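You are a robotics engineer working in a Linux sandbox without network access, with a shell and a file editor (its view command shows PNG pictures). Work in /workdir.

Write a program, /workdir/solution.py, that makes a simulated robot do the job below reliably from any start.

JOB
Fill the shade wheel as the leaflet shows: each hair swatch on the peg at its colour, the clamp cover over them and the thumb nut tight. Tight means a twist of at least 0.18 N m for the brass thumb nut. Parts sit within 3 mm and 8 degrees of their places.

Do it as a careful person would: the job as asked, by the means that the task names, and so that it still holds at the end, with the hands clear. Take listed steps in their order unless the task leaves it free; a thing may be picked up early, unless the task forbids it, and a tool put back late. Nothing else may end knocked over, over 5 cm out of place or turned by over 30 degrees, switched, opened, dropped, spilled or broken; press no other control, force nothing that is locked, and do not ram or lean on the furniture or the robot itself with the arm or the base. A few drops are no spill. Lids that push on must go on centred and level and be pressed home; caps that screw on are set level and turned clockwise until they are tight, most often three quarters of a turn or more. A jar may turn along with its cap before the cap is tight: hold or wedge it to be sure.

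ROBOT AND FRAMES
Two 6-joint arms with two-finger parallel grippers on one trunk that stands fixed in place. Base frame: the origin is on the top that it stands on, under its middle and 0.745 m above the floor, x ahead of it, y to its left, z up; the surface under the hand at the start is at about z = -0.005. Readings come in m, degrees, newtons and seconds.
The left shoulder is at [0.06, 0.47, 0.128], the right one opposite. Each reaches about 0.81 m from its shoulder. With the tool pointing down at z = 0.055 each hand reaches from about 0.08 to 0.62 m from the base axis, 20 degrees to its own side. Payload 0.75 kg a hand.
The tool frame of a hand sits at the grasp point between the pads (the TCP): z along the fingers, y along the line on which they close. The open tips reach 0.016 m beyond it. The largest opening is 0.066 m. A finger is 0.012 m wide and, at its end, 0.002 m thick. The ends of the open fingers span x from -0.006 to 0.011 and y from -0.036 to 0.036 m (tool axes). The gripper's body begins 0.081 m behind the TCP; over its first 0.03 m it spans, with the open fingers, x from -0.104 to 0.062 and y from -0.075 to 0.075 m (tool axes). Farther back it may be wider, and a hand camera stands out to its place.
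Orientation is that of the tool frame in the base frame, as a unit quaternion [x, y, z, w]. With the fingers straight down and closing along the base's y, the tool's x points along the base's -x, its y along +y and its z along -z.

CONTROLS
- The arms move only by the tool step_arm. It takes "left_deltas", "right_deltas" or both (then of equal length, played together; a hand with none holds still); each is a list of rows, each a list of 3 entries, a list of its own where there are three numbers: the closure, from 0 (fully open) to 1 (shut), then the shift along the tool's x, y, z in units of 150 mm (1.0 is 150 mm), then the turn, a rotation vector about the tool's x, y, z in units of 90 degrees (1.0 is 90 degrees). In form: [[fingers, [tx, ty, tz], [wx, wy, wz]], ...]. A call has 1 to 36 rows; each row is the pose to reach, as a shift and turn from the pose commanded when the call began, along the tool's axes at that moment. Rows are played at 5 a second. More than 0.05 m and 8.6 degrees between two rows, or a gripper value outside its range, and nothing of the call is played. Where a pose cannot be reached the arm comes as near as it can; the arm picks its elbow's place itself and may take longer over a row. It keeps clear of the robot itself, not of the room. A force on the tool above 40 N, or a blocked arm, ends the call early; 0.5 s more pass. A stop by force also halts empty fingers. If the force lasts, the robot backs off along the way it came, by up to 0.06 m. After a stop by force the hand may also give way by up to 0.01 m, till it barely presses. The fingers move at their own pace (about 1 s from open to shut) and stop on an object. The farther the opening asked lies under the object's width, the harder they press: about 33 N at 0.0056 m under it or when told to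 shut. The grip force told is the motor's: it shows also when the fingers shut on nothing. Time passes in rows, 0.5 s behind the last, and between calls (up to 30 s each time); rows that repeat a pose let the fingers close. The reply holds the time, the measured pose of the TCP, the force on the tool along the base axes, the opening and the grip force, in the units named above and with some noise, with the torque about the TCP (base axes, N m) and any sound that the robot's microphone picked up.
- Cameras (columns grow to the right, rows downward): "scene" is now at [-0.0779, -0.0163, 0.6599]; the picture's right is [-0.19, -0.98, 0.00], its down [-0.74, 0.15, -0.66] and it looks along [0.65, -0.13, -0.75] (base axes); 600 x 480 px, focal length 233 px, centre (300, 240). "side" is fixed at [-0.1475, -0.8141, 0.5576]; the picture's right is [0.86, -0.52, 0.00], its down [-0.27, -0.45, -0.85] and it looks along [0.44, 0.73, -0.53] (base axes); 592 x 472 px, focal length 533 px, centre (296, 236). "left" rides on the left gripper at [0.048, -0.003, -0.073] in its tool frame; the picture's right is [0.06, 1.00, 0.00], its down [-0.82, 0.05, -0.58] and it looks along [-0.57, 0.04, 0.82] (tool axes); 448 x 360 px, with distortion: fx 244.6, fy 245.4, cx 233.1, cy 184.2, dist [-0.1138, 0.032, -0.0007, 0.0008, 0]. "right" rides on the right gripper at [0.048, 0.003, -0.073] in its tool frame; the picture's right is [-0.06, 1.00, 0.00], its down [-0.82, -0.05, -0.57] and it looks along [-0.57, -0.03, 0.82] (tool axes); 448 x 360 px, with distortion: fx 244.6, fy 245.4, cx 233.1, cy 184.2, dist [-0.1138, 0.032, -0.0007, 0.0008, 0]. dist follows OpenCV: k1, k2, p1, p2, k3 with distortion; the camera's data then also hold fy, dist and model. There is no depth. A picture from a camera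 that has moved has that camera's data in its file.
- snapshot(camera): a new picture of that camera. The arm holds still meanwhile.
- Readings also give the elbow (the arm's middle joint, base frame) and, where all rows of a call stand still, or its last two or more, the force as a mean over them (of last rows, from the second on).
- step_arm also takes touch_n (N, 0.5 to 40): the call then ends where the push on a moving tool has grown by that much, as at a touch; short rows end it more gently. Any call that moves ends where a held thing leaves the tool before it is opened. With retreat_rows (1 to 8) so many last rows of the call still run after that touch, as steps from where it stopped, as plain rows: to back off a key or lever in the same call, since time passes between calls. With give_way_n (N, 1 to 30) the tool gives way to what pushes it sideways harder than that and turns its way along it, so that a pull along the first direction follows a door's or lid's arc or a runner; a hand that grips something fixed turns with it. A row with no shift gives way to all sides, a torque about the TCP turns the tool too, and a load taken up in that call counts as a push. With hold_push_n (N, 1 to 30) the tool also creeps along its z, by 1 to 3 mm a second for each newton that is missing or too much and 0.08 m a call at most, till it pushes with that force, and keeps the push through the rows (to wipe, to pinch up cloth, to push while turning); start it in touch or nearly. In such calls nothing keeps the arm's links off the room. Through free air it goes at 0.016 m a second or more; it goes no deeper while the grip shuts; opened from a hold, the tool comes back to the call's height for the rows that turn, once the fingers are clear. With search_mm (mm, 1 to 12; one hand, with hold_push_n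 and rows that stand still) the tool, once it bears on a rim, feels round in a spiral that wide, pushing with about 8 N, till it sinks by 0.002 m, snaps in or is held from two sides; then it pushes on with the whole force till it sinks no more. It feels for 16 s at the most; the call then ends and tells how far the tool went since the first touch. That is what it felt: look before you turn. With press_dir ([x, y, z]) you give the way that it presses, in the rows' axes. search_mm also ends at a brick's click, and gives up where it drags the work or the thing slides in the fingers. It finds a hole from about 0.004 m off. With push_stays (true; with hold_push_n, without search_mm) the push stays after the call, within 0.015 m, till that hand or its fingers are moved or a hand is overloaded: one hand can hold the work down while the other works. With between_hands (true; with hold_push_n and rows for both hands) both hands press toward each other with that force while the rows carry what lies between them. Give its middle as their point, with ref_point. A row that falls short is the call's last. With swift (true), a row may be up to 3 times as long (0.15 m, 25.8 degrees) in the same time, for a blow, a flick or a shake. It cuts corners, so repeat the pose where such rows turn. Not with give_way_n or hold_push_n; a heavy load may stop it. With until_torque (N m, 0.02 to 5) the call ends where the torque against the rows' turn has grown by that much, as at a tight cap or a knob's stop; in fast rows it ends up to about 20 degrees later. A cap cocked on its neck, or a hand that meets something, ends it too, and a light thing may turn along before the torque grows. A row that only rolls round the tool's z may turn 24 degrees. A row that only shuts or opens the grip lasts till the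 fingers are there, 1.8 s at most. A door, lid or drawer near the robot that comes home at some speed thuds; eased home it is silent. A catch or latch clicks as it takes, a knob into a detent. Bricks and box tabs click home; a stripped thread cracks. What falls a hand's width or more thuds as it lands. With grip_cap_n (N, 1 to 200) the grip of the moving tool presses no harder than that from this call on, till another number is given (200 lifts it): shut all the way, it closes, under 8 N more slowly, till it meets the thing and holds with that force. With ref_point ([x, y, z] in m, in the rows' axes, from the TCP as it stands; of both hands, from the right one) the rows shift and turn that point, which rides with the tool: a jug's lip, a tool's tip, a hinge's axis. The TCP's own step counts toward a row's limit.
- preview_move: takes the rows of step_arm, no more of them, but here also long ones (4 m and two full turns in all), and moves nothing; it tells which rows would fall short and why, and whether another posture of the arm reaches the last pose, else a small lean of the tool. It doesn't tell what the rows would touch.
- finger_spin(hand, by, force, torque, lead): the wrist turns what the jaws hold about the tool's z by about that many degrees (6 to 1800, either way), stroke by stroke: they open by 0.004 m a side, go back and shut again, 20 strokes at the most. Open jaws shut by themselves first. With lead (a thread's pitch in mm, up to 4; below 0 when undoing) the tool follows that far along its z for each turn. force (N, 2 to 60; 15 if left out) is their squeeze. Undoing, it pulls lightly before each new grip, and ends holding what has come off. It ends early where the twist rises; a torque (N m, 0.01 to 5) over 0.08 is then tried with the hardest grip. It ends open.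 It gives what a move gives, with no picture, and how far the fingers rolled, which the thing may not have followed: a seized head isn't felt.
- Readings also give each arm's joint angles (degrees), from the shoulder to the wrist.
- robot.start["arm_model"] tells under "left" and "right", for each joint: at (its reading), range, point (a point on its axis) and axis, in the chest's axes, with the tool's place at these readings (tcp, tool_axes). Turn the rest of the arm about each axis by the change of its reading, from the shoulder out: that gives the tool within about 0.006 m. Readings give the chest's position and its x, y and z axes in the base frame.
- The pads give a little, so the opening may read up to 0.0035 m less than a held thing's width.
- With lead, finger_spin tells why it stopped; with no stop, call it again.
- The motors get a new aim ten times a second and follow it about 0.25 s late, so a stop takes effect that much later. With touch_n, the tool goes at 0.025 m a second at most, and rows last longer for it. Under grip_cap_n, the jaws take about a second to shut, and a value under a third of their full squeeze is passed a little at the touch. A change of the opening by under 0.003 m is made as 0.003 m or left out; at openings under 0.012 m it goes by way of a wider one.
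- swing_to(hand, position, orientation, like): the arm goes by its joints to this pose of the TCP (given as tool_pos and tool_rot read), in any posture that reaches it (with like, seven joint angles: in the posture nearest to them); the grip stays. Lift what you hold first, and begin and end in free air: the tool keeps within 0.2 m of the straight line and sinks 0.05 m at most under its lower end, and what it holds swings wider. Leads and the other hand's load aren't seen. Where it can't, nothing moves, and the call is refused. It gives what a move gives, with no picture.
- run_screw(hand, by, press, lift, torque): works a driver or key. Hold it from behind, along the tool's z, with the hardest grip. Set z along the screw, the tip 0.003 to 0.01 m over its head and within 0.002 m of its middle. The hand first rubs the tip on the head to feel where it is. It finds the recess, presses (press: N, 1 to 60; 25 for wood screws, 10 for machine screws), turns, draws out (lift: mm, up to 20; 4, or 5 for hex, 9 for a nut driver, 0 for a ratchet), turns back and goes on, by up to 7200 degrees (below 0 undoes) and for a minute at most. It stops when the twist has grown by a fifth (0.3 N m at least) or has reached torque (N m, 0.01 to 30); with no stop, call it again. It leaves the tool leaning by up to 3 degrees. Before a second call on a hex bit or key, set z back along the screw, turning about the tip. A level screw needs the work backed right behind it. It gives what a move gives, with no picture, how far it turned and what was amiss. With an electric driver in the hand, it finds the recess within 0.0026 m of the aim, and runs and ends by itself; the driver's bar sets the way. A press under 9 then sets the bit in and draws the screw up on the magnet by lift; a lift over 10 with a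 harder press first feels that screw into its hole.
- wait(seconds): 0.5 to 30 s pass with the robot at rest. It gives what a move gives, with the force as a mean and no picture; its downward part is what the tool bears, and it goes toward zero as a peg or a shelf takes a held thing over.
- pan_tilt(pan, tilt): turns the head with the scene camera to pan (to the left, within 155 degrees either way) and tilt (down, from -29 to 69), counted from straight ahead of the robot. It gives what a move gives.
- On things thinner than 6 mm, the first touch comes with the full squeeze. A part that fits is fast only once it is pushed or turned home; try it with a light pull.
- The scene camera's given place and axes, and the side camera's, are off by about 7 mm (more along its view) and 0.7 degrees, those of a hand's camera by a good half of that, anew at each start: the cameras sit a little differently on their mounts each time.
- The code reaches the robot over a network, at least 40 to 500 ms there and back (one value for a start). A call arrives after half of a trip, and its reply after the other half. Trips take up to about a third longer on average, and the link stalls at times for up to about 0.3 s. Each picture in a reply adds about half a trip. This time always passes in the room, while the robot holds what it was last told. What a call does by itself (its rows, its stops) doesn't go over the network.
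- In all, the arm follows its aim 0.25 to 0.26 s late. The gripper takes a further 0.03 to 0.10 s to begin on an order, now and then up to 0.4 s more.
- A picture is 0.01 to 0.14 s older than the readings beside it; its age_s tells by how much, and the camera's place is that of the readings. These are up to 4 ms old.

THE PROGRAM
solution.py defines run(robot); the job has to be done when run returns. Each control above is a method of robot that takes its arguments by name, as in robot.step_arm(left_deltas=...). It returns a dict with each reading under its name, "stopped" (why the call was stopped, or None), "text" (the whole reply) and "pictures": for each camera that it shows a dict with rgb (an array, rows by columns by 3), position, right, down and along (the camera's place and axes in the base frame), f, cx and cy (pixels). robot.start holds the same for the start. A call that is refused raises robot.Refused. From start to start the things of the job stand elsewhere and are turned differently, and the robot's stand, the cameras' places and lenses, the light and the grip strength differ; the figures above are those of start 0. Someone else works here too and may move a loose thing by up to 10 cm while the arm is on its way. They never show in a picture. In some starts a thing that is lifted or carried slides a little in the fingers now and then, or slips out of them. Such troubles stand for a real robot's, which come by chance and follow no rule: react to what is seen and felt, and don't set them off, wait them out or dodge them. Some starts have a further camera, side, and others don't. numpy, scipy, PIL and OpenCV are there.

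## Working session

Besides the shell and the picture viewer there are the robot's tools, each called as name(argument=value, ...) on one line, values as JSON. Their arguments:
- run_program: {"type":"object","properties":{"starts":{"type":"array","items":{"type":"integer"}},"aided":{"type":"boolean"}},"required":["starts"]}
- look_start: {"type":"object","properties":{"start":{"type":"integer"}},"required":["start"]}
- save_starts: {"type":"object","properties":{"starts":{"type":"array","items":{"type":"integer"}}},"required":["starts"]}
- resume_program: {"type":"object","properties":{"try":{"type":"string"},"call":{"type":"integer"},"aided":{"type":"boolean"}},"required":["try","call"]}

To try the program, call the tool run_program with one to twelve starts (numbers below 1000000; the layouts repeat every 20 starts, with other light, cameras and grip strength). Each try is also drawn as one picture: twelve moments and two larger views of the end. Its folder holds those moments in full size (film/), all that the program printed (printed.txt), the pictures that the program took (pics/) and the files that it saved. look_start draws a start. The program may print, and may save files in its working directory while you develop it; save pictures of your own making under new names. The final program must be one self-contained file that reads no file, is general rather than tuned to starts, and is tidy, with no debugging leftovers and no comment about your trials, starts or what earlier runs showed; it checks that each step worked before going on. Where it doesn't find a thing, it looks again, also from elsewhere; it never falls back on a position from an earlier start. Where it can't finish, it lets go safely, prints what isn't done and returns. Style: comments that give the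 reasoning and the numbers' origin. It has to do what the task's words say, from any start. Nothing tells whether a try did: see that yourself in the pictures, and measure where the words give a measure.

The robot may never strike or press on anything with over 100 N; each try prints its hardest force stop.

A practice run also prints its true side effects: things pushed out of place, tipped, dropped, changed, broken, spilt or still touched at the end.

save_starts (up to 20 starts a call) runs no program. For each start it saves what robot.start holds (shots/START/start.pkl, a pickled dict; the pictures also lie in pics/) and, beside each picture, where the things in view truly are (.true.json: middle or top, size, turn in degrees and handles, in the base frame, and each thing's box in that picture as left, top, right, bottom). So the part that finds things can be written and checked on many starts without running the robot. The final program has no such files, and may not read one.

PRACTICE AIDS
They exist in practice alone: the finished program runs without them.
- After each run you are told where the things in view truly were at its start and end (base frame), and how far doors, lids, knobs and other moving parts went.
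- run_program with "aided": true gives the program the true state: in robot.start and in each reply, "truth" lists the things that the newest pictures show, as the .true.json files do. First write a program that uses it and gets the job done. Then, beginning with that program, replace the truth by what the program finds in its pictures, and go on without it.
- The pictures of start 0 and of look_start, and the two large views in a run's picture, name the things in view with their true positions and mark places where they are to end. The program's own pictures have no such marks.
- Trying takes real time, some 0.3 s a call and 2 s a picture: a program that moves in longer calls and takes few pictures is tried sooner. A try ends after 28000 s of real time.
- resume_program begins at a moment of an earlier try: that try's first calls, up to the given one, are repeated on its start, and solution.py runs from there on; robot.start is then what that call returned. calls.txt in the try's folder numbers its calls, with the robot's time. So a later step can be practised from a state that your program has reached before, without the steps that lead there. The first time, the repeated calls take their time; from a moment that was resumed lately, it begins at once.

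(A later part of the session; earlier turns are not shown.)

```bash
cd /workdir && ls && cat src/h_job.py
```

```text
D.pkl
an1.py
an2.py
an3.py
an4.py
an5.py
an6.py
an7.py
chk.py
col.py
col2.py
cov.py
cov2.py
cv.py
e1.py
e2.py
e3.py
e4.py
e5.py
ed.py
ew.py
ew2.py
exp1.py
exp2.py
exp3.py
exp4.py
explib.py
fin.sh
fr.py
fr2.py
fr3.py
fr4.py
fr5.py
fs.py
hs.py
hs2.py
hs3.py
hv.py
hv2.py
kin.py
layouts.pkl
lib.py
m1.py
m10.py
m11.py
m12.py
m13.py
m14.py
m15.py
m2.py
m3.py
m4.py
m5.py
m6.py
m7.py
m8.py
m9.py
mfit.py
mk.sh
mkres.sh
mont.py
moves.py
nt.sh
nutv.py
pb.py
pb2.py
pb3.py
pb4.py
pics
pl.py
plot.py
rg.py
runs
rw.py
sh4.py
shots
solution.py
src
src_bak
src_v1
start0
stats.py
summ.py
tl.py
turns.py
tw.py
v
vis0.py
wm.py
x_drop.py
x_probe.py
x_res.py

# ----------------------------------------------------------------------------------- the job

MISMATCH_LIMIT = 30.0   # a swatch scores up to about 15 for its own colour
ROLL_END = 163 * DEG    # the wrist rolls 175 degrees either way
# The tool on the stud's axis, its tips 4.5 mm above the cover: that suits the nut all the way.
NUT_HOLD = shift(z=NUT_SEAT + 4.5 + TIP[2]) @ DOWN
# Views that cover the table within reach. Past the fingers a picture shows a strip about 165 mm
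# deep, so they are close enough together for a swatch (94 mm) to show whole in one of them.
SWEEP = np.array([(x, side * y) for x, y in (
    (300, 320), (400, 260), (250, 320), (200, 200), (350, 380), (450, 380), (300, 130), (200, 440),
    (500, 150), (130, 100)) for side in (-1, 1)])


class Sighting:
    """Something that lies about, how ill it matches each part, and how well it was seen."""

    def __init__(self, kind, place, mismatches, quality=np.inf):
        self.kind, self.place, self.mismatches, self.quality = kind, place, mismatches, quality


class Load:
    """A part in the fingers: its pose in the tool frame, and where it was taken from."""

    def __init__(self, arm, part, held, origin):
        self.arm, self.part, self.held, self.origin = arm, part, held, origin
        self.width = part.width_in(inv(held))

    def gripped(self):
        return self.arm.holds(self.width)

    def place(self):
        return self.arm.tool() @ self.held

    def look(self):
        """Take a picture and measure in it how the part sits in the fingers."""
        picture, part, shape = self.arm.look(), self.part, Shape()
        shape.include(part.shape, inv(part.pivot), part.glare)
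        still, slid = (Fit(shape, [picture], self.held @ part.pivot, leeway, self.arm.mount)
                       for leeway in (part.creep, spread_in_fingers(4, 8)))
        fit = slid if slid.count > still.count + 3 else still   # a few edges agree by chance
        note("held", vector_of(inv(self.held @ part.pivot) @ fit.pose) / U, fit.support, still.count, slid.count, self.arm.opening())
        show("held", picture, fit)
        if fit.support < 0.5 or not self.gripped():
            raise Setback("it isn't in the fingers as it should be")
        self.held = fit.pose @ inv(part.pivot)
        return picture


class Job(Cell):
    def __init__(self, robot):
        super().__init__(robot)
        self.parts = [Swatch(*entry) for entry in enumerate(COLOURS)]
        self.parts += [Cover("clamp cover", shift(z=COVER_SEAT)),
                       Nut("thumb nut", shift(z=NUT_START))]
        self.sightings = []
        self.sweep = 0          # counts the views of the sweep over the table
        self.load = None

    def loose_parts(self):
        return [part for part in self.parts if not part.seated]

    def nearest_arm(self):
        return min(self.arms, key=lambda arm: norm((arm.tool() - self.wheel)[:3, 3]))

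    # Looking.

    def see_wheel(self, picture, part=None, place=None):
        """The wheel's pose as this picture shows it behind a part, with this posture's error."""
        shape, hidden = wheel_shape(), picture.hidden.copy()
        for other in self.parts:
            if other.seated and other is not part:
                shape.include(other.shape, other.seat, play=0.3)    # each has play on its pin
        for solid in part.shape.solids if part else []:
            picture.hide(picture.hull(moved(inv(picture.camera) @ place, solid)))
        close = spread(1.5, 1, 0.2, 0.7)
        fits = [Fit(shape, [picture], self.wheel, close)]
        if fits[0].support < 0.7:       # it may have been pushed, or moved by someone
            filled = sum(other.seated for other in self.parts[:12])
            for guess in (self.wheel, spot_wheel(picture, self.wheel[2, 3], filled)[0]):
                guess = Fit(shape, [picture], guess, spread(4, 1, 0.2, 3)).pose
                fits.append(Fit(shape, [picture], levelled(guess), close))
        fit = max(fits, key=lambda fit: fit.count)
        note("wheel", vector_of(inv(self.wheel) @ fit.pose) / U, [round(f.support, 2) for f in fits], fit.count)
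        show("wheel", picture, fit)
        picture.hidden = hidden
        if fit.support < 0.6 or fit.count < 40:
            raise WheelLost("the wheel isn't where it was")
        self.wheel = shift(*fit.pose[:2, 3], self.wheel[2, 3]) @ turn("z", heading(fit.pose))
        return fit.pose

    def find_wheel(self, arm):
        for distance in (280, 330, 240):
            with suppress(WheelLost):
                return self.see_wheel(self.look_at(arm, self.wheel[:3, 3], distance))
        raise Setback("the wheel wasn't found again")

    def spot_parts(self, picture, anywhere):
        """Note the loose parts that the picture shows. They lie flat, 0 to 13 mm above the table,
        unless one has fallen: that may lie `anywhere`, aslant, on edge or on the wheel."""
        picture.hide(picture.hull(moved(inv(picture.camera) @ self.leaflet, [
            (0, y, z) for y in np.linspace(-220, 220, 9) for z in (10, 150, 300)])))
        disc = picture.hull(moved(inv(picture.camera) @ self.wheel, circle(95, 0, 24)))
        for kind, on_wheel in itertools.product((Swatch, Edgewise, Cover, Nut), {False, anywhere}):
            if not any(part.seen_as(kind) for part in self.loose_parts()):
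                continue
            height = self.table + (DISC_HEIGHT + 5 if on_wheel else 8)
            for guess in spot_outlines(picture, kind.shape, kind.middle, height, kind.search_yaws):
                middle = picture.pixels(moved(guess, kind.middle))
                if (cv2.pointPolygonTest(disc, middle, False) > 0) != on_wheel:
                    continue
                flat = fit = Fit(kind.shape, [picture], guess, spread(2, 5, 0.5, 2))
                if anywhere and 0.45 < flat.support <= 0.7:
                    fit = Fit(kind.shape, [picture], guess, spread(3, 6, 6, 3))
                if fit.support > 0.7 and fit.count >= 22:
                    self.record(picture, kind, fit.pose, flat.count * flat.support)

    def record(self, picture, kind, place, edges):
        def same(other):
            """Do they lie on one line of sight? Depth is what a picture tells least well."""
            own, others = (moved(at, kind.middle) - picture.camera[:3, 3] for at in (place, other))
            return norm(np.cross(unit(own), others)) < 10

        forms = [part.seen_as(kind) for part in self.parts]
        mismatches = np.array([form.mismatch(picture, place) if form else np.inf for form in forms])
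        quality = edges / norm(place[:3, 3] - picture.camera[:3, 3])
        likely = [part for part, miss in zip(self.parts, mismatches) if miss < mismatches.min() + 3]
        if (mismatches.min() < MISMATCH_LIMIT
                and not any(part.seated and same(self.wheel @ part.seat) for part in likely)
                and not any(same(old.place) and old.quality > quality for old in self.sightings)):
            note("sighting", kind.__name__, vector_of(place) / U, [(self.parts[i].name[:6], round(float(mismatches[i]), 1)) for i in np.argsort(mismatches)[:2]], quality)
            self.sightings = [old for old in self.sightings if not same(old.place)]
            self.sightings.append(Sighting(kind, place, mismatches, quality))

    def identify(self, part, sure=True):
        """The part's sighting, if any.

        All are matched to the loose parts at once, because grey, white and black differ only by
        lightness; to be `sure`, such rivals must have been seen too.
        """
        loose = [index for index, other in enumerate(self.parts) if not other.seated]
        costs = np.reshape([seen.mismatches[loose] for seen in self.sightings], (-1, len(loose)))
        pairs = zip(*linear_sum_assignment(np.minimum(costs, MISMATCH_LIMIT)))
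        rows = {column: row for row, column in pairs if costs[row, column] < MISMATCH_LIMIT}
        own = loose.index(self.parts.index(part))
        if own not in rows:
            return None
        rivals = np.flatnonzero(costs[rows[own]] < costs[rows[own], own] + 6)
        return self.sightings[rows[own]] if not sure or set(rivals) <= set(rows) else None

    def find(self, part):
        """Look where the part last was, then sweep the table, until it is seen."""
        clues = [] if part.last_at is None else [part.last_at[:2] + (x, 0) for x in (0, 90, -90)]
        for view in range(len(clues) + len(SWEEP)):
            if self.identify(part):
                break
            if view < len(clues):
                point = np.r_[clues[view], self.table]
            else:
                rounds, index = divmod(self.sweep, len(SWEEP))      # each round from a little aside
                point = np.r_[SWEEP[index] + (0, 25, -25)[rounds % 3], self.table]
                self.sweep += 1
            arm = min(self.arms, key=lambda arm: norm(point - arm.shoulder))
            with suppress(Setback):
                picture = self.look_at(arm, point, 310, square=True)
                self.spot_parts(picture, anywhere=bool(clues) or view > 3)
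        sighting = self.identify(part, sure=False)
        if not sighting:
            raise Setback("it wasn't found")
        self.sightings.remove(sighting)     # it serves for one attempt
        part.last_at = moved(sighting.place, part.middle)
        return sighting

    def lies_seated(self, picture, part):
        """Does the picture show the part on its pin, well within the task's 3 mm and 8 degrees?"""
        goal = self.see_wheel(picture, part, self.wheel @ part.seat) @ part.seat
        fit = Fit(part.seated_shape, [picture], goal, spread(0.5, 3, 2, 2))
        off = inv(goal) @ fit.pose
        show("seated", picture, fit)
        note("SEATED", part.name, vector_of(off) / U, fit.support, fit.count)
        hole, middle = moved(off, [(0, 0, 0), part.middle * X])
        return (fit.support > 0.55 and norm(hole[:2]) < 2 and hole[2] < 5 and abs(middle[2]) < 3
                and norm(vector_of(off)[3:]) < 6.5 * DEG)

    def confirm(self, parts):
        """Look, from elsewhere if need be, whether these parts are seated, and note it."""
        arm, doubtful = self.nearest_arm(), list(parts)
        for distance in (None, 170, 210, 250):
            if not doubtful:
                break
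            with suppress(Setback):
                middle = moved(self.wheel @ doubtful[0].seat, doubtful[0].middle)
                picture = self.look_at(arm, middle, distance) if distance else arm.look()
                doubtful = [part for part in doubtful if not self.lies_seated(picture, part)]
        for part in parts:
            part.seated = part not in doubtful

    # Planning.

    def grasp_costs(self, arm, part, places, grasps):
        """The cost of grasps at places, for each of the part's like turns (last axis)."""
        tools = places[..., None, :, :] @ part.turns @ grasps[..., None, :, :]
        above = shift(z=part.entry + 12) @ tools
        x, y, z = np.moveaxis(carried(inv(self.wheel) @ tools, JAWS), -1, 0)
        under_rim = (z.min(-1) < -15) & np.any((z < 3) & (np.hypot(x, y) < 89), -1)
        costs = np.maximum(self.cost(arm, tools, 8), self.cost(arm, above))
        return np.where(under_rim, np.inf, costs)

    def hold_costs(self, part, place):
        """The cost of holding the part at a place, for each arm and grasp."""
        costs = [self.grasp_costs(arm, part, place, part.grasps).min(1) for arm in self.arms]
        return costs + part.dislike / 2

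    def best_hold(self, part, costs):
        if not np.isfinite(costs).any():
            raise Setback("it or its seat is out of reach")
        which, grasp = np.unravel_index(costs.argmin(), costs.shape)
        note("  grasp", self.arms[which].hand, part.WAYS[grasp] if type(part) is Swatch else grasp)
        return self.arms[which], part.grasps[grasp]

    def plan(self, part, place, detour):
        """The arm and grasp for taking the part, and a place on the table if it has to be taken
        anew from there. `detour` is how much easier that must be to be worth it."""
        taking = self.hold_costs(part, place)
        putting = np.where(part.fit_for_seat, self.hold_costs(part, self.wheel @ part.seat), np.inf)
        note("plan", part.name, (taking + putting).min(), taking.min(), putting.min())
        if (taking + putting).min() <= taking.min() + putting.min() + detour:
            return *self.best_hold(part, taking + putting), None
        holds = [self.best_hold(part, costs) for costs in (taking, putting)]
        return *holds[0], self.meeting_place(part, holds)

    def meeting_place(self, part, holds):
        """A pose on the bare table that suits both of the given arms and grasps."""
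        for arm in self.arms:
            self.park(arm)
        points = spot_bare_table(self.overview(), self.table, 65)   # half a swatch and 18 mm
        points = points[norm(points[:, :2] - self.wheel[:2, 3], axis=1) > 180]
        places = np.reshape([shift(*point) @ turn("z", yaw) @ shift(-part.middle[0])
                             for point in points for yaw in part.search_yaws[::6]], (-1, 4, 4))
        # Near the trunk and in the middle, the arms are as they were when calibrated.
        costs = norm(places[:, :2, 3] - (200, 0), axis=1) / 200
        for arm, grasp in holds:
            costs += self.grasp_costs(arm, part, places, grasp).min(1)
        if not np.isfinite(costs).any():
            raise Setback("there is no room to hand it over")
        note("meeting", vector_of(places[costs.argmin()]) / U, costs.min(), len(points))
        return places[costs.argmin()]

    def best_turn(self, arm, part, place, grasp):
        way = norm(arm.inverse(place @ part.turns @ grasp) - arm.inverse(arm.tool()), axis=1)
        return part.turns[np.argmin(self.grasp_costs(arm, part, place, grasp) + 0.2 * way)]

    # Handling.

    def hover(self, arm, goal, height):
        """Come down to that height over a pose, the last 30 mm or more in a straight line."""
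        self.travel(arm, arm.raised(shift(z=height + 30) @ goal, self.table + TRAVEL_HEIGHT))
        arm.slide(arm.raised(goal, goal[2, 3] + height))

    @staticmethod
    def approach(arm, point, target, tolerance, tries):
        """Bring a point of the tool over a target and down to it; gives what is still missing.

        The tool isn't turned, as small turns are followed in jerks.
        """
        miss = target - moved(arm.tool(), point)
        for _ in range(tries):
            arm.slide(shift(*miss) @ arm.tool(), pace=6)
            miss = target - moved(arm.tool(), point)
            note("   at", target[2], miss, np.array(arm.reading[arm.hand + "_contact_force"]), norm(arm.wrist(arm.told())))
            if norm(miss[:2]) < tolerance and miss[2] > -1.2:
                break
        return miss

    @staticmethod
    def relocate(part, pictures, place):
        """Measure a sighted part from close by; two pictures also tell its height well."""
        flat = Fit(part.shape, pictures, levelled(place), spread(3, 6, 0.3, 2))
        aslant = Fit(part.shape, pictures, place, spread(3, 6, 6, 2))
        fit = aslant if aslant.count > 1.08 * flat.count + 2 else flat
        note("relocate", vector_of(inv(place) @ fit.pose) / U, fit.support, flat.count, aslant.count, part.mismatch(pictures[-1], fit.pose), fit.pose[2, 3])
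        show("part", pictures[-1], fit)
        if fit.support < 0.6 or (isinstance(part, Swatch)
                                 and part.mismatch(pictures[-1], fit.pose) > MISMATCH_LIMIT):
            raise Setback("it isn't where it was")
        return fit.pose

    def straddle(self, arm, part, sighting, grasp):
        """Bring the open fingers down on both sides of a part; gives its measured pose."""
        place = sighting.place @ self.best_turn(arm, part, sighting.place, grasp)
        arm.closure = 1 - (part.width_in(grasp) + 20) / FULL_OPENING
        self.hover(arm, place @ grasp, 50)
        pictures = [arm.look()]
        if isinstance(part, Nut):   # only its hole is sharp, so its height is triangulated
            aside = -np.copysign(80 * DEG, arm.joints()[5])
            arm.roll(aside)
            pictures.append(arm.look())
            arm.roll(-aside)
        place = self.relocate(part, pictures, place)
        arm.slide(shift(z=16) @ place @ grasp)
        place = self.relocate(part, pictures + [arm.look()], place)
        miss = self.approach(arm, TIP, moved(place @ grasp, TIP), 1.3, 3)
        if miss[2] < -3:
            raise Stopped("the fingers didn't get down beside it")
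        return place

    def topple(self, swatch, sighting):
        """Push over a swatch that stands on edge."""
        arm, grasp = self.best_hold(swatch, self.hold_costs(swatch, sighting.place))
        self.straddle(arm, swatch, sighting, grasp)
        arm.slide(arm.tool() @ shift(y=28), pace=6)

    def take(self, arm, part, sighting, grasp):
        place = self.straddle(arm, part, sighting, grasp)
        arm.grip(0)
        held = inv(arm.tool()) @ place
        held[1, 3] = 0      # the fingers centre it
        load = Load(arm, part, held, place)
        load.look()
        self.load = load
        self.rise(arm)

    def release(self):
        load, self.load = self.load, None
        load.part.last_at = moved(load.place(), load.part.middle)
        load.arm.grip(load.width + 14)
        load.arm.slide(load.arm.raised(load.arm.tool(), load.arm.tool()[2, 3] + 45))

    def lay(self, place):
        """Set the held part down on something flat."""
        load, arm, part = self.load, self.load.arm, self.load.part
        place = place @ self.best_turn(arm, part, place, inv(load.held))
        self.hover(arm, place @ inv(load.held), 14)
        with suppress(Setback):
            load.look()
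        target = moved(place, part.middle) - 0.5 * Z
        if self.approach(arm, moved(load.held, part.middle), target, 4, 1)[2] < -8:
            raise Stopped("it didn't get down to where it should lie")
        self.release()
        mismatches = np.array([0 if other is part else np.inf for other in self.parts])
        self.sightings.append(Sighting(type(part), place, mismatches))

    def observe(self, seat):
        """Measure the held part and the wheel in one picture; gives the seat's pose."""
        picture = self.load.look()
        return self.see_wheel(picture, self.load.part, self.load.place()) @ seat

    def lower(self, goal, height, tolerance, tries):
        """Bring the held part's hole to that height over its seat; gives how far aside it is."""
        hole, target = self.load.held[:3, 3], goal[:3, 3] + height * Z
        return norm(self.approach(self.load.arm, hole, target, tolerance, tries)[:2])

    def thread(self):
        """Bring the held part over its pin and onto it; gives the seat's pose."""
        load, arm, part = self.load, self.load.arm, self.load.part
        seat = goal = None
        for _ in range(7):
            try:
                if goal is None:
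                    grasp = inv(load.held)
                    seat = part.seat @ self.best_turn(arm, part, self.wheel @ part.seat, grasp)
                    self.hover(arm, self.wheel @ seat @ grasp, STUD_HEIGHT + 10 - seat[2, 3])
                goal = self.observe(seat)
                if norm((goal - load.place())[:2, 3]) > 15:     # the wheel has been moved
                    goal = None
                    continue
                arm.slide(shift(z=part.entry + 8) @ goal @ inv(load.held))
                goal = self.observe(seat)
                # The chamfers of pin and hole take up the last 1.2 mm.
                if self.lower(goal, part.entry + 2.5, tolerance=0.6, tries=5) < 1.2:
                    self.lower(goal, part.entry - 3.5, tolerance=1.0, tries=2)
                    goal = self.observe(seat)
                    off = (inv(goal) @ load.place())[:3, 3]
                    note("THREAD", vector_of(inv(goal) @ load.place()) / U)
                    if norm(off[:2]) < 1.7 and off[2] < part.entry - 1.5:
                        return goal
                arm.slide(shift(z=10) @ arm.tool())
            except WheelLost:
                self.find_wheel(arm)
                goal = None
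        raise Setback("it doesn't go onto its pin")

    def put(self):
        """Set the held part into its seat and let go."""
        load, goal = self.load, self.thread()
        self.lower(goal, 0.5, tolerance=1.0, tries=1)
        self.release()
        self.confirm([load.part])
        if not load.part.seated:
            raise Setback("it didn't come to lie in its place")

    def recover(self):
        """Free the hands after a setback; a part still held goes back where it came from."""
        if self.load:
            self.load.part.last_at = self.load.arm.tool()[:3, 3]
            with suppress(Setback):
                self.load.arm.grip(0)
                if self.load.gripped():
                    self.lay(self.load.origin)
            self.load = None
        for arm in self.arms:
            with suppress(Setback):
                if arm.closure == 1:
                    arm.grip(min(arm.opening() + 16, FULL_OPENING))
                self.rise(arm)

    def fit(self, part, attempts=10):
        """Find a part and seat it, beginning anew after each setback."""
        for attempt in range(attempts):
            try:
                sighting = self.find(part)
                if sighting.kind is Edgewise:
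                    self.topple(part.edgewise, sighting)
                    continue
                arm, grasp, meeting = self.plan(part, sighting.place, 4 if attempt < 2 else 1)
                try:
                    self.take(arm, part, sighting, grasp)
                except Stopped:
                    part.shun(grasp)
                    raise
                if meeting is None:
                    return self.put()
                self.lay(meeting)
            except Setback as setback:
                print(f"{part.name}: {setback}")
                note("SETBACK", part.name, setback)
                self.recover()
        raise Setback(f"the {part.name} couldn't be fitted")

    # Tightening.

    def grip_nut(self, arm, nut):
        """Roll the open fingers back for a full stroke, centre them on the nut and shut them."""
        if arm.closure:
            arm.grip(FULL_OPENING)
        for _ in range(4):
            if norm((arm.tool() - self.wheel)[:2, 3]) > 5:
                upright = self.best_turn(arm, nut, self.wheel, NUT_HOLD) @ NUT_HOLD
                self.hover(arm, self.wheel @ upright, 20)
            target = moved(self.see_wheel(arm.look(), nut, self.wheel @ nut.seat), NUT_HOLD[:3, 3])
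            if norm((target - arm.tool()[:3, 3])[:2]) > 5:
                continue
            arm.roll(-ROLL_END - arm.joints()[5])
            # Off the stud's axis, the turning hand would drag the wheel about; height matters less.
            miss = target - arm.tool()[:3, 3]
            if norm(miss * (1, 1, 0.5)) > 1.1:
                arm.slide(shift(*miss) @ levelled(arm.tool() @ DOWN) @ DOWN)
                miss = self.approach(arm, np.zeros(3), target, 0.8, 3)
            if norm(miss * (1, 1, 0.6)) < 1.8:
                return arm.grip(0)
        raise Setback("the fingers didn't get round it")

    def stroke(self, arm, nut):
        """Turn the nut as far as the wrist goes or until it is tight, in ever smaller steps."""
        while arm.holds(nut.width):
            start = arm.joints()[5]
            if nut.tight() or start > ROLL_END - 4 * DEG:
                return
            # Once it bears, the twist grows by about 0.005 N m a degree.
            step = 4 * DEG if max(nut.twists[-2:]) > 0.15 else max(nut.free - 120 * DEG, 18 * DEG)
            guard = dict(until_torque=0.15) if step > 20 * DEG else {}
            try:
                arm.roll(min(step, ROLL_END - start), **guard)
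            except Stopped:
                note("STOP roll")
                nut.free = 0.0
                arm.grip(0)
            nut.free -= arm.joints()[5] - start
            nut.twists.append(arm.twist())
        raise Setback("it isn't between the fingers")

    def tighten(self):
        """Screw the nut down with the arm whose shoulder is nearer."""
        nut = self.parts[-1]
        nut.seat = shift(z=NUT_SEAT)
        for _ in range(14):     # it takes seven strokes
            arm = min(self.arms, key=lambda arm: norm(self.wheel[:3, 3] - arm.shoulder)
                      + 10 * (arm is not self.nearest_arm()))
            try:
                self.grip_nut(arm, nut)
                self.stroke(arm, nut)
                arm.grip(FULL_OPENING)
            except Setback as setback:
                print(f"{nut.name}: {setback}")
                note("SETBACK", nut.name, setback)
                self.recover()
                self.find_wheel(arm)
            if nut.tight():
                note("twists", nut.free / DEG, np.array(nut.twists))
                self.rise(arm)
                return self.confirm([nut])

    # The whole job.

    def assemble(self):
        self.calibrate()
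        save_state(self)
        *swatches, cover, nut = self.parts
        for _ in range(4):
            for swatch in swatches:
                if not swatch.seated:
                    with suppress(Setback):     # one that is hemmed in comes free as the others go
                        self.fit(swatch, attempts=5)
                    save_state(self)
            # All are looked at once more before the cover hides their pegs.
            self.look_at(self.nearest_arm(), self.wheel[:3, 3], 230)
            self.confirm([swatch for swatch in swatches if swatch.seated])
            if all(swatch.seated for swatch in swatches):
                break
        else:
            raise Setback("not all swatches are on their pegs")
        self.fit(cover)
        save_state(self)
        self.fit(nut)
        save_state(self)
        self.tighten()

    def withdraw(self):
        """Set down what is still held, take the hands away and tell how far the job got."""
        if self.leaflet is not None:
            self.recover()
            for arm in self.arms:
                with suppress(Setback):
                    self.park(arm)
        undone = [f"the {part.name} isn't in its place" for part in self.loose_parts()]
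        undone += [] if self.parts[-1].tight() else ["the thumb nut isn't tight"]
        if undone:
            print("Not done: " + "; ".join(undone))
        else:
            print("Done: the wheel is filled and clamped tight.")


def run(robot):
    robot = Logged(robot)
    job = Job(robot)
    try:
        job.assemble()
    except Setback as setback:
        print(f"Giving up: {setback}")
    finally:
        job.withdraw()
```

```bash
cd /workdir && cat src/g_parts.py && cat tw.py && python3 tw.py runs/038_start3050
```

```text
# --------------------------------------------------------------------------------- the parts

def grasp_at(x, z, lean, backward=False):
    """The tool's pose on a part, the fingertips' lowest corner at height z.

    The camera is on the side of -x, unless `backward`. Leaning about the line on which the fingers
    close moves the wrist by up to 10 cm, which is what brings far slots within reach.
    """
    return (shift(x, 0, z + 5 * abs(np.sin(lean * DEG))) @ turn("z", np.pi * backward)
            @ turn("y", lean * DEG) @ DOWN @ shift(*-TIP))


class Part:
    """A part to be fitted. The kinds below give, in the part's frame:

    middle   the middle of its top outline        width    its size between the fingers
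    grasps   the ways to hold it                  dislike  a cost for each of them
    turns    the turns that leave it the same     entry    how far above its seat it meets the pin
    """
    turns = turn("z", np.arange(0, 360, 15) * DEG)
    search_yaws = np.zeros(1)
    fit_for_seat = True     # which grasps also serve to set it onto the wheel
    # When held: how much it usually shifts between two pictures, and about which point; and by how
    # much its edges seem displaced so close to the camera.
    creep, pivot, glare = spread_in_fingers(0.8, 1.6), shift(), 0.0

    def __init__(self, name, seat):
        self.name, self.seat = name, seat   # the seat is in the wheel's frame
        self.seated = False
        self.last_at = None                 # where it was last found or let go

    def seen_as(self, kind):
        """The part in the form of that kind, or None if it can't have it."""
        return self if type(self) is kind else None

    def width_in(self, _grasp):
        return self.width

    def shun(self, grasp):
        """Make a grasp that failed, and those within about 12 degrees of it, less welcome."""
        apart = norm((self.grasps - grasp) * (1, 1, 1, 0.02), axis=(1, 2))
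        self.dislike = self.dislike + 2 * (apart < 0.3)

    @staticmethod
    def colours_at(picture, place, points):
        """The picture's colours at points of the part, darkest first; black if none shows."""
        pixels = picture.pixels(moved(place, points))
        colours = sample(picture.rgb, pixels)[picture.shows(pixels)] / picture.tint
        return colours[np.argsort(colours.sum(1))] if len(colours) > 3 else np.ones((4, 3))


class Swatch(Part):
    shape = seated_shape = swatch_shape()
    middle, width, entry = np.array([40.0, 0, 6]), 12.0, PEG_HEIGHT
    turns = np.eye(4)[None]
    search_yaws = np.arange(0, 360, 4) * DEG
    hair_points = [(x, y * min(x, 65) / 34, 7) for x in range(42, 82, 4) for y in range(-4, 5)]
    # Held by the tab's outer end, the fingers stay 3 mm clear of the wheel's guide blocks. The
    # camera sees the hole best from its own side and nearly upright.
    # Where the tab lies too near an arm's base, the swatch is first moved out by its hair, with the
    # camera looking back along it.
    WAYS = ([(28.5, lean, backward) for lean in range(-20, 31, 5) for backward in (False, True)]
            + [(69, lean, True) for lean in range(-35, 1, 5)])
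    grasps = np.array([grasp_at(x, 1.3, *way) for x, *way in WAYS])
    dislike = np.array([((lean - 5) / 18) ** 2 + 5 * backward for _, lean, backward in WAYS])
    fit_for_seat = np.array([x < 33 for x, *_ in WAYS])
    creep, pivot, glare = spread_in_fingers(0.45, 4), shift(28.5), 0.2      # white blooms by 0.5 px

    def __init__(self, index, colour):
        super().__init__(colour + " swatch", SLOTS[index] @ shift(PEG_CIRCLE))
        self.colour = np.array(COLOURS[colour])
        self.edgewise = self if isinstance(self, Edgewise) else Edgewise(index, colour)

    def seen_as(self, kind):
        handled = self.last_at is not None      # only then can it have fallen
        return self.edgewise if kind is Edgewise and handled else super().seen_as(kind)

    def width_in(self, grasp):
        return self.width if moved(grasp, TIP)[0] < 45 else 19.5

    def mismatch(self, picture, place):
        """The squared misfit of the hair's colour, at the best mix of shade and gloss.

        Its darker flanks are used, as its back glares. The white tab gauges the light.
        """
        hair = self.colours_at(picture, place, self.hair_points)
        tab = np.median(self.colours_at(picture, place, [(x, 0, 8) for x in range(6, 31, 2)]))
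        hair = hair[len(hair) // 7:len(hair) * 4 // 9].mean(0) * 255 / max(tab, 1)
        shade, gloss = np.mgrid[-4:3:0.2, -1:4:0.2].reshape(2, -1, 1)     # in usual spreads
        model = 0.87 * np.exp(0.22 * shade) * (self.colour + 20 * (1 + gloss))
        misses = np.hstack([(model - hair) / (0.035 * hair.max() + 1), shade, gloss])
        return np.sum(misses ** 2, 1).min() if tab > 120 else np.inf


class Edgewise(Swatch):
    """A swatch that has fallen and come to stand on its long edge."""
    shape, width = edgewise_shape(), 8.0
    hair_points = [(x, y, 13) for x in range(42, 82, 4) for y in range(-2, 3)]
    # Its hair stands 19 mm high and will lie 8 mm high, so a finger pushes it over at 12.
    grasps = np.array([grasp_at(64, 12, lean, backward=True) for lean in range(-35, 16, 5)])
    dislike = np.linspace(-1.4, 1.4, len(grasps)) ** 2

    def mismatch(self, picture, place):
        """The boards' rails are just as narrow, but darker than what lies beside them."""
        lines = ([(x, y, 12) for x in range(0, 30, 3)] for y in (0, -14, 14))
        tab, *flanks = (np.median(self.colours_at(picture, place, line).min(1)) for line in lines)
        return super().mismatch(picture, place) if tab > 1.1 * max(flanks) else np.inf


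class Cover(Part):
    shape, seated_shape = cover_shape(), seated_cover_shape()
    middle, width, entry = np.array([0, 0, 3.0]), 31.0, STUD_HEIGHT - COVER_SEAT
    LEANS = np.arange(0, 31, 5)
    grasps = np.array([grasp_at(-0.5 - 4 * np.tan(lean * DEG), 6, lean) for lean in LEANS])
    dislike = ((LEANS - 15) / 15) ** 2

    def mismatch(self, picture, place):
        colour = np.median(self.colours_at(picture, place, circle(32, 3, 24)), 0)
        return 0 if colour.max() < 215 and np.ptp(colour) < 40 else np.inf      # it is grey


class Nut(Part):
    shape = seated_shape = nut_shape()
    middle, width, entry = np.array([0, 0, 12.0]), 32.0, STUD_HEIGHT - NUT_START
    LEANS = np.arange(0, 21, 5)
    grasps = np.array([grasp_at(-0.5 - 6 * np.tan(lean * DEG), 3, lean) for lean in LEANS])
    dislike = (LEANS / 12) ** 2

    def __init__(self, name, seat):
        super().__init__(name, seat)
        self.free = (NUT_START - NUT_SEAT) / PITCH * 360 * DEG      # left to turn until it bears
        self.twists = [0.0, 0.0]                                    # as read after each step, N m

    def tight(self):
        """0.18 N m are asked for; up to 0.06 are the joint's friction and 0.03 are noise.

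        The stand begins to turn along at about 0.4. Should it do so sooner, a long mean decides.
        """
        return min(self.twists[-2:]) >= 0.3 or sum(self.twists[-12:]) / 12 >= 0.27

    def mismatch(self, picture, place):
        """Brass shows on the top or, when that glares, on the knurled side."""
        points = np.vstack([circle(10, 16, 12), circle(15, 8, 24)])
        red, _, blue = self.colours_at(picture, place, points).T
        return 0 if np.mean(red > 1.9 * blue + 10) > 0.15 else np.inf

from lib import *
import sys
for run in sys.argv[1:]:
    L=readlog(run);n0=int(states(run)[-1].split('state')[-1][:-4]);fw=[];bk=[];prev=None
    for n,k,r in L[n0:]:
        if n!='step_arm' or isinstance(r,str): continue
        h='left' if 'left_deltas' in k else 'right';row=k[h+'_deltas'][-1]
        T=np.array(r[h+'_ft_torque']);z=Rotation.from_quat(r[h+'_tool_rot']).as_matrix()[:,2]
        if abs(row[2][2])>0.03 and norm(row[1])<1e-6 and norm(row[2][:2])<1e-6:
            (fw if row[0]==1 else bk).append((T[2],-T@z,row[2][2]*90,norm(T[:2]),r[h+'_joint angles'][6],norm(r[h+'_contact_force'][:2])))
    fw=np.array(fw);bk=np.array(bk)
    print(run[-7:],'back',bk[:,:2].mean(0),bk[:,:2].std(0),'running',fw[:9,:2].mean(0),fw[:9,:2].std(0),'lat',fw[-1,[3,5]])
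    print('   axis',fw[-13:,1],'\n   step',abs(np.diff(fw[-14:,4])).round().astype(int))
art3050 back [-0.01 -0.01] [0.03 0.03] running [0.05 0.05] [0.01 0.01] lat [0.41 2.61]
   axis [0.05 0.05 0.04 0.06 0.05 0.05 0.04 0.11 0.20 0.28 0.26 0.31 0.32] 
   step [233  18  18  18  18  18  18  18  17   4   4   4   4]
```

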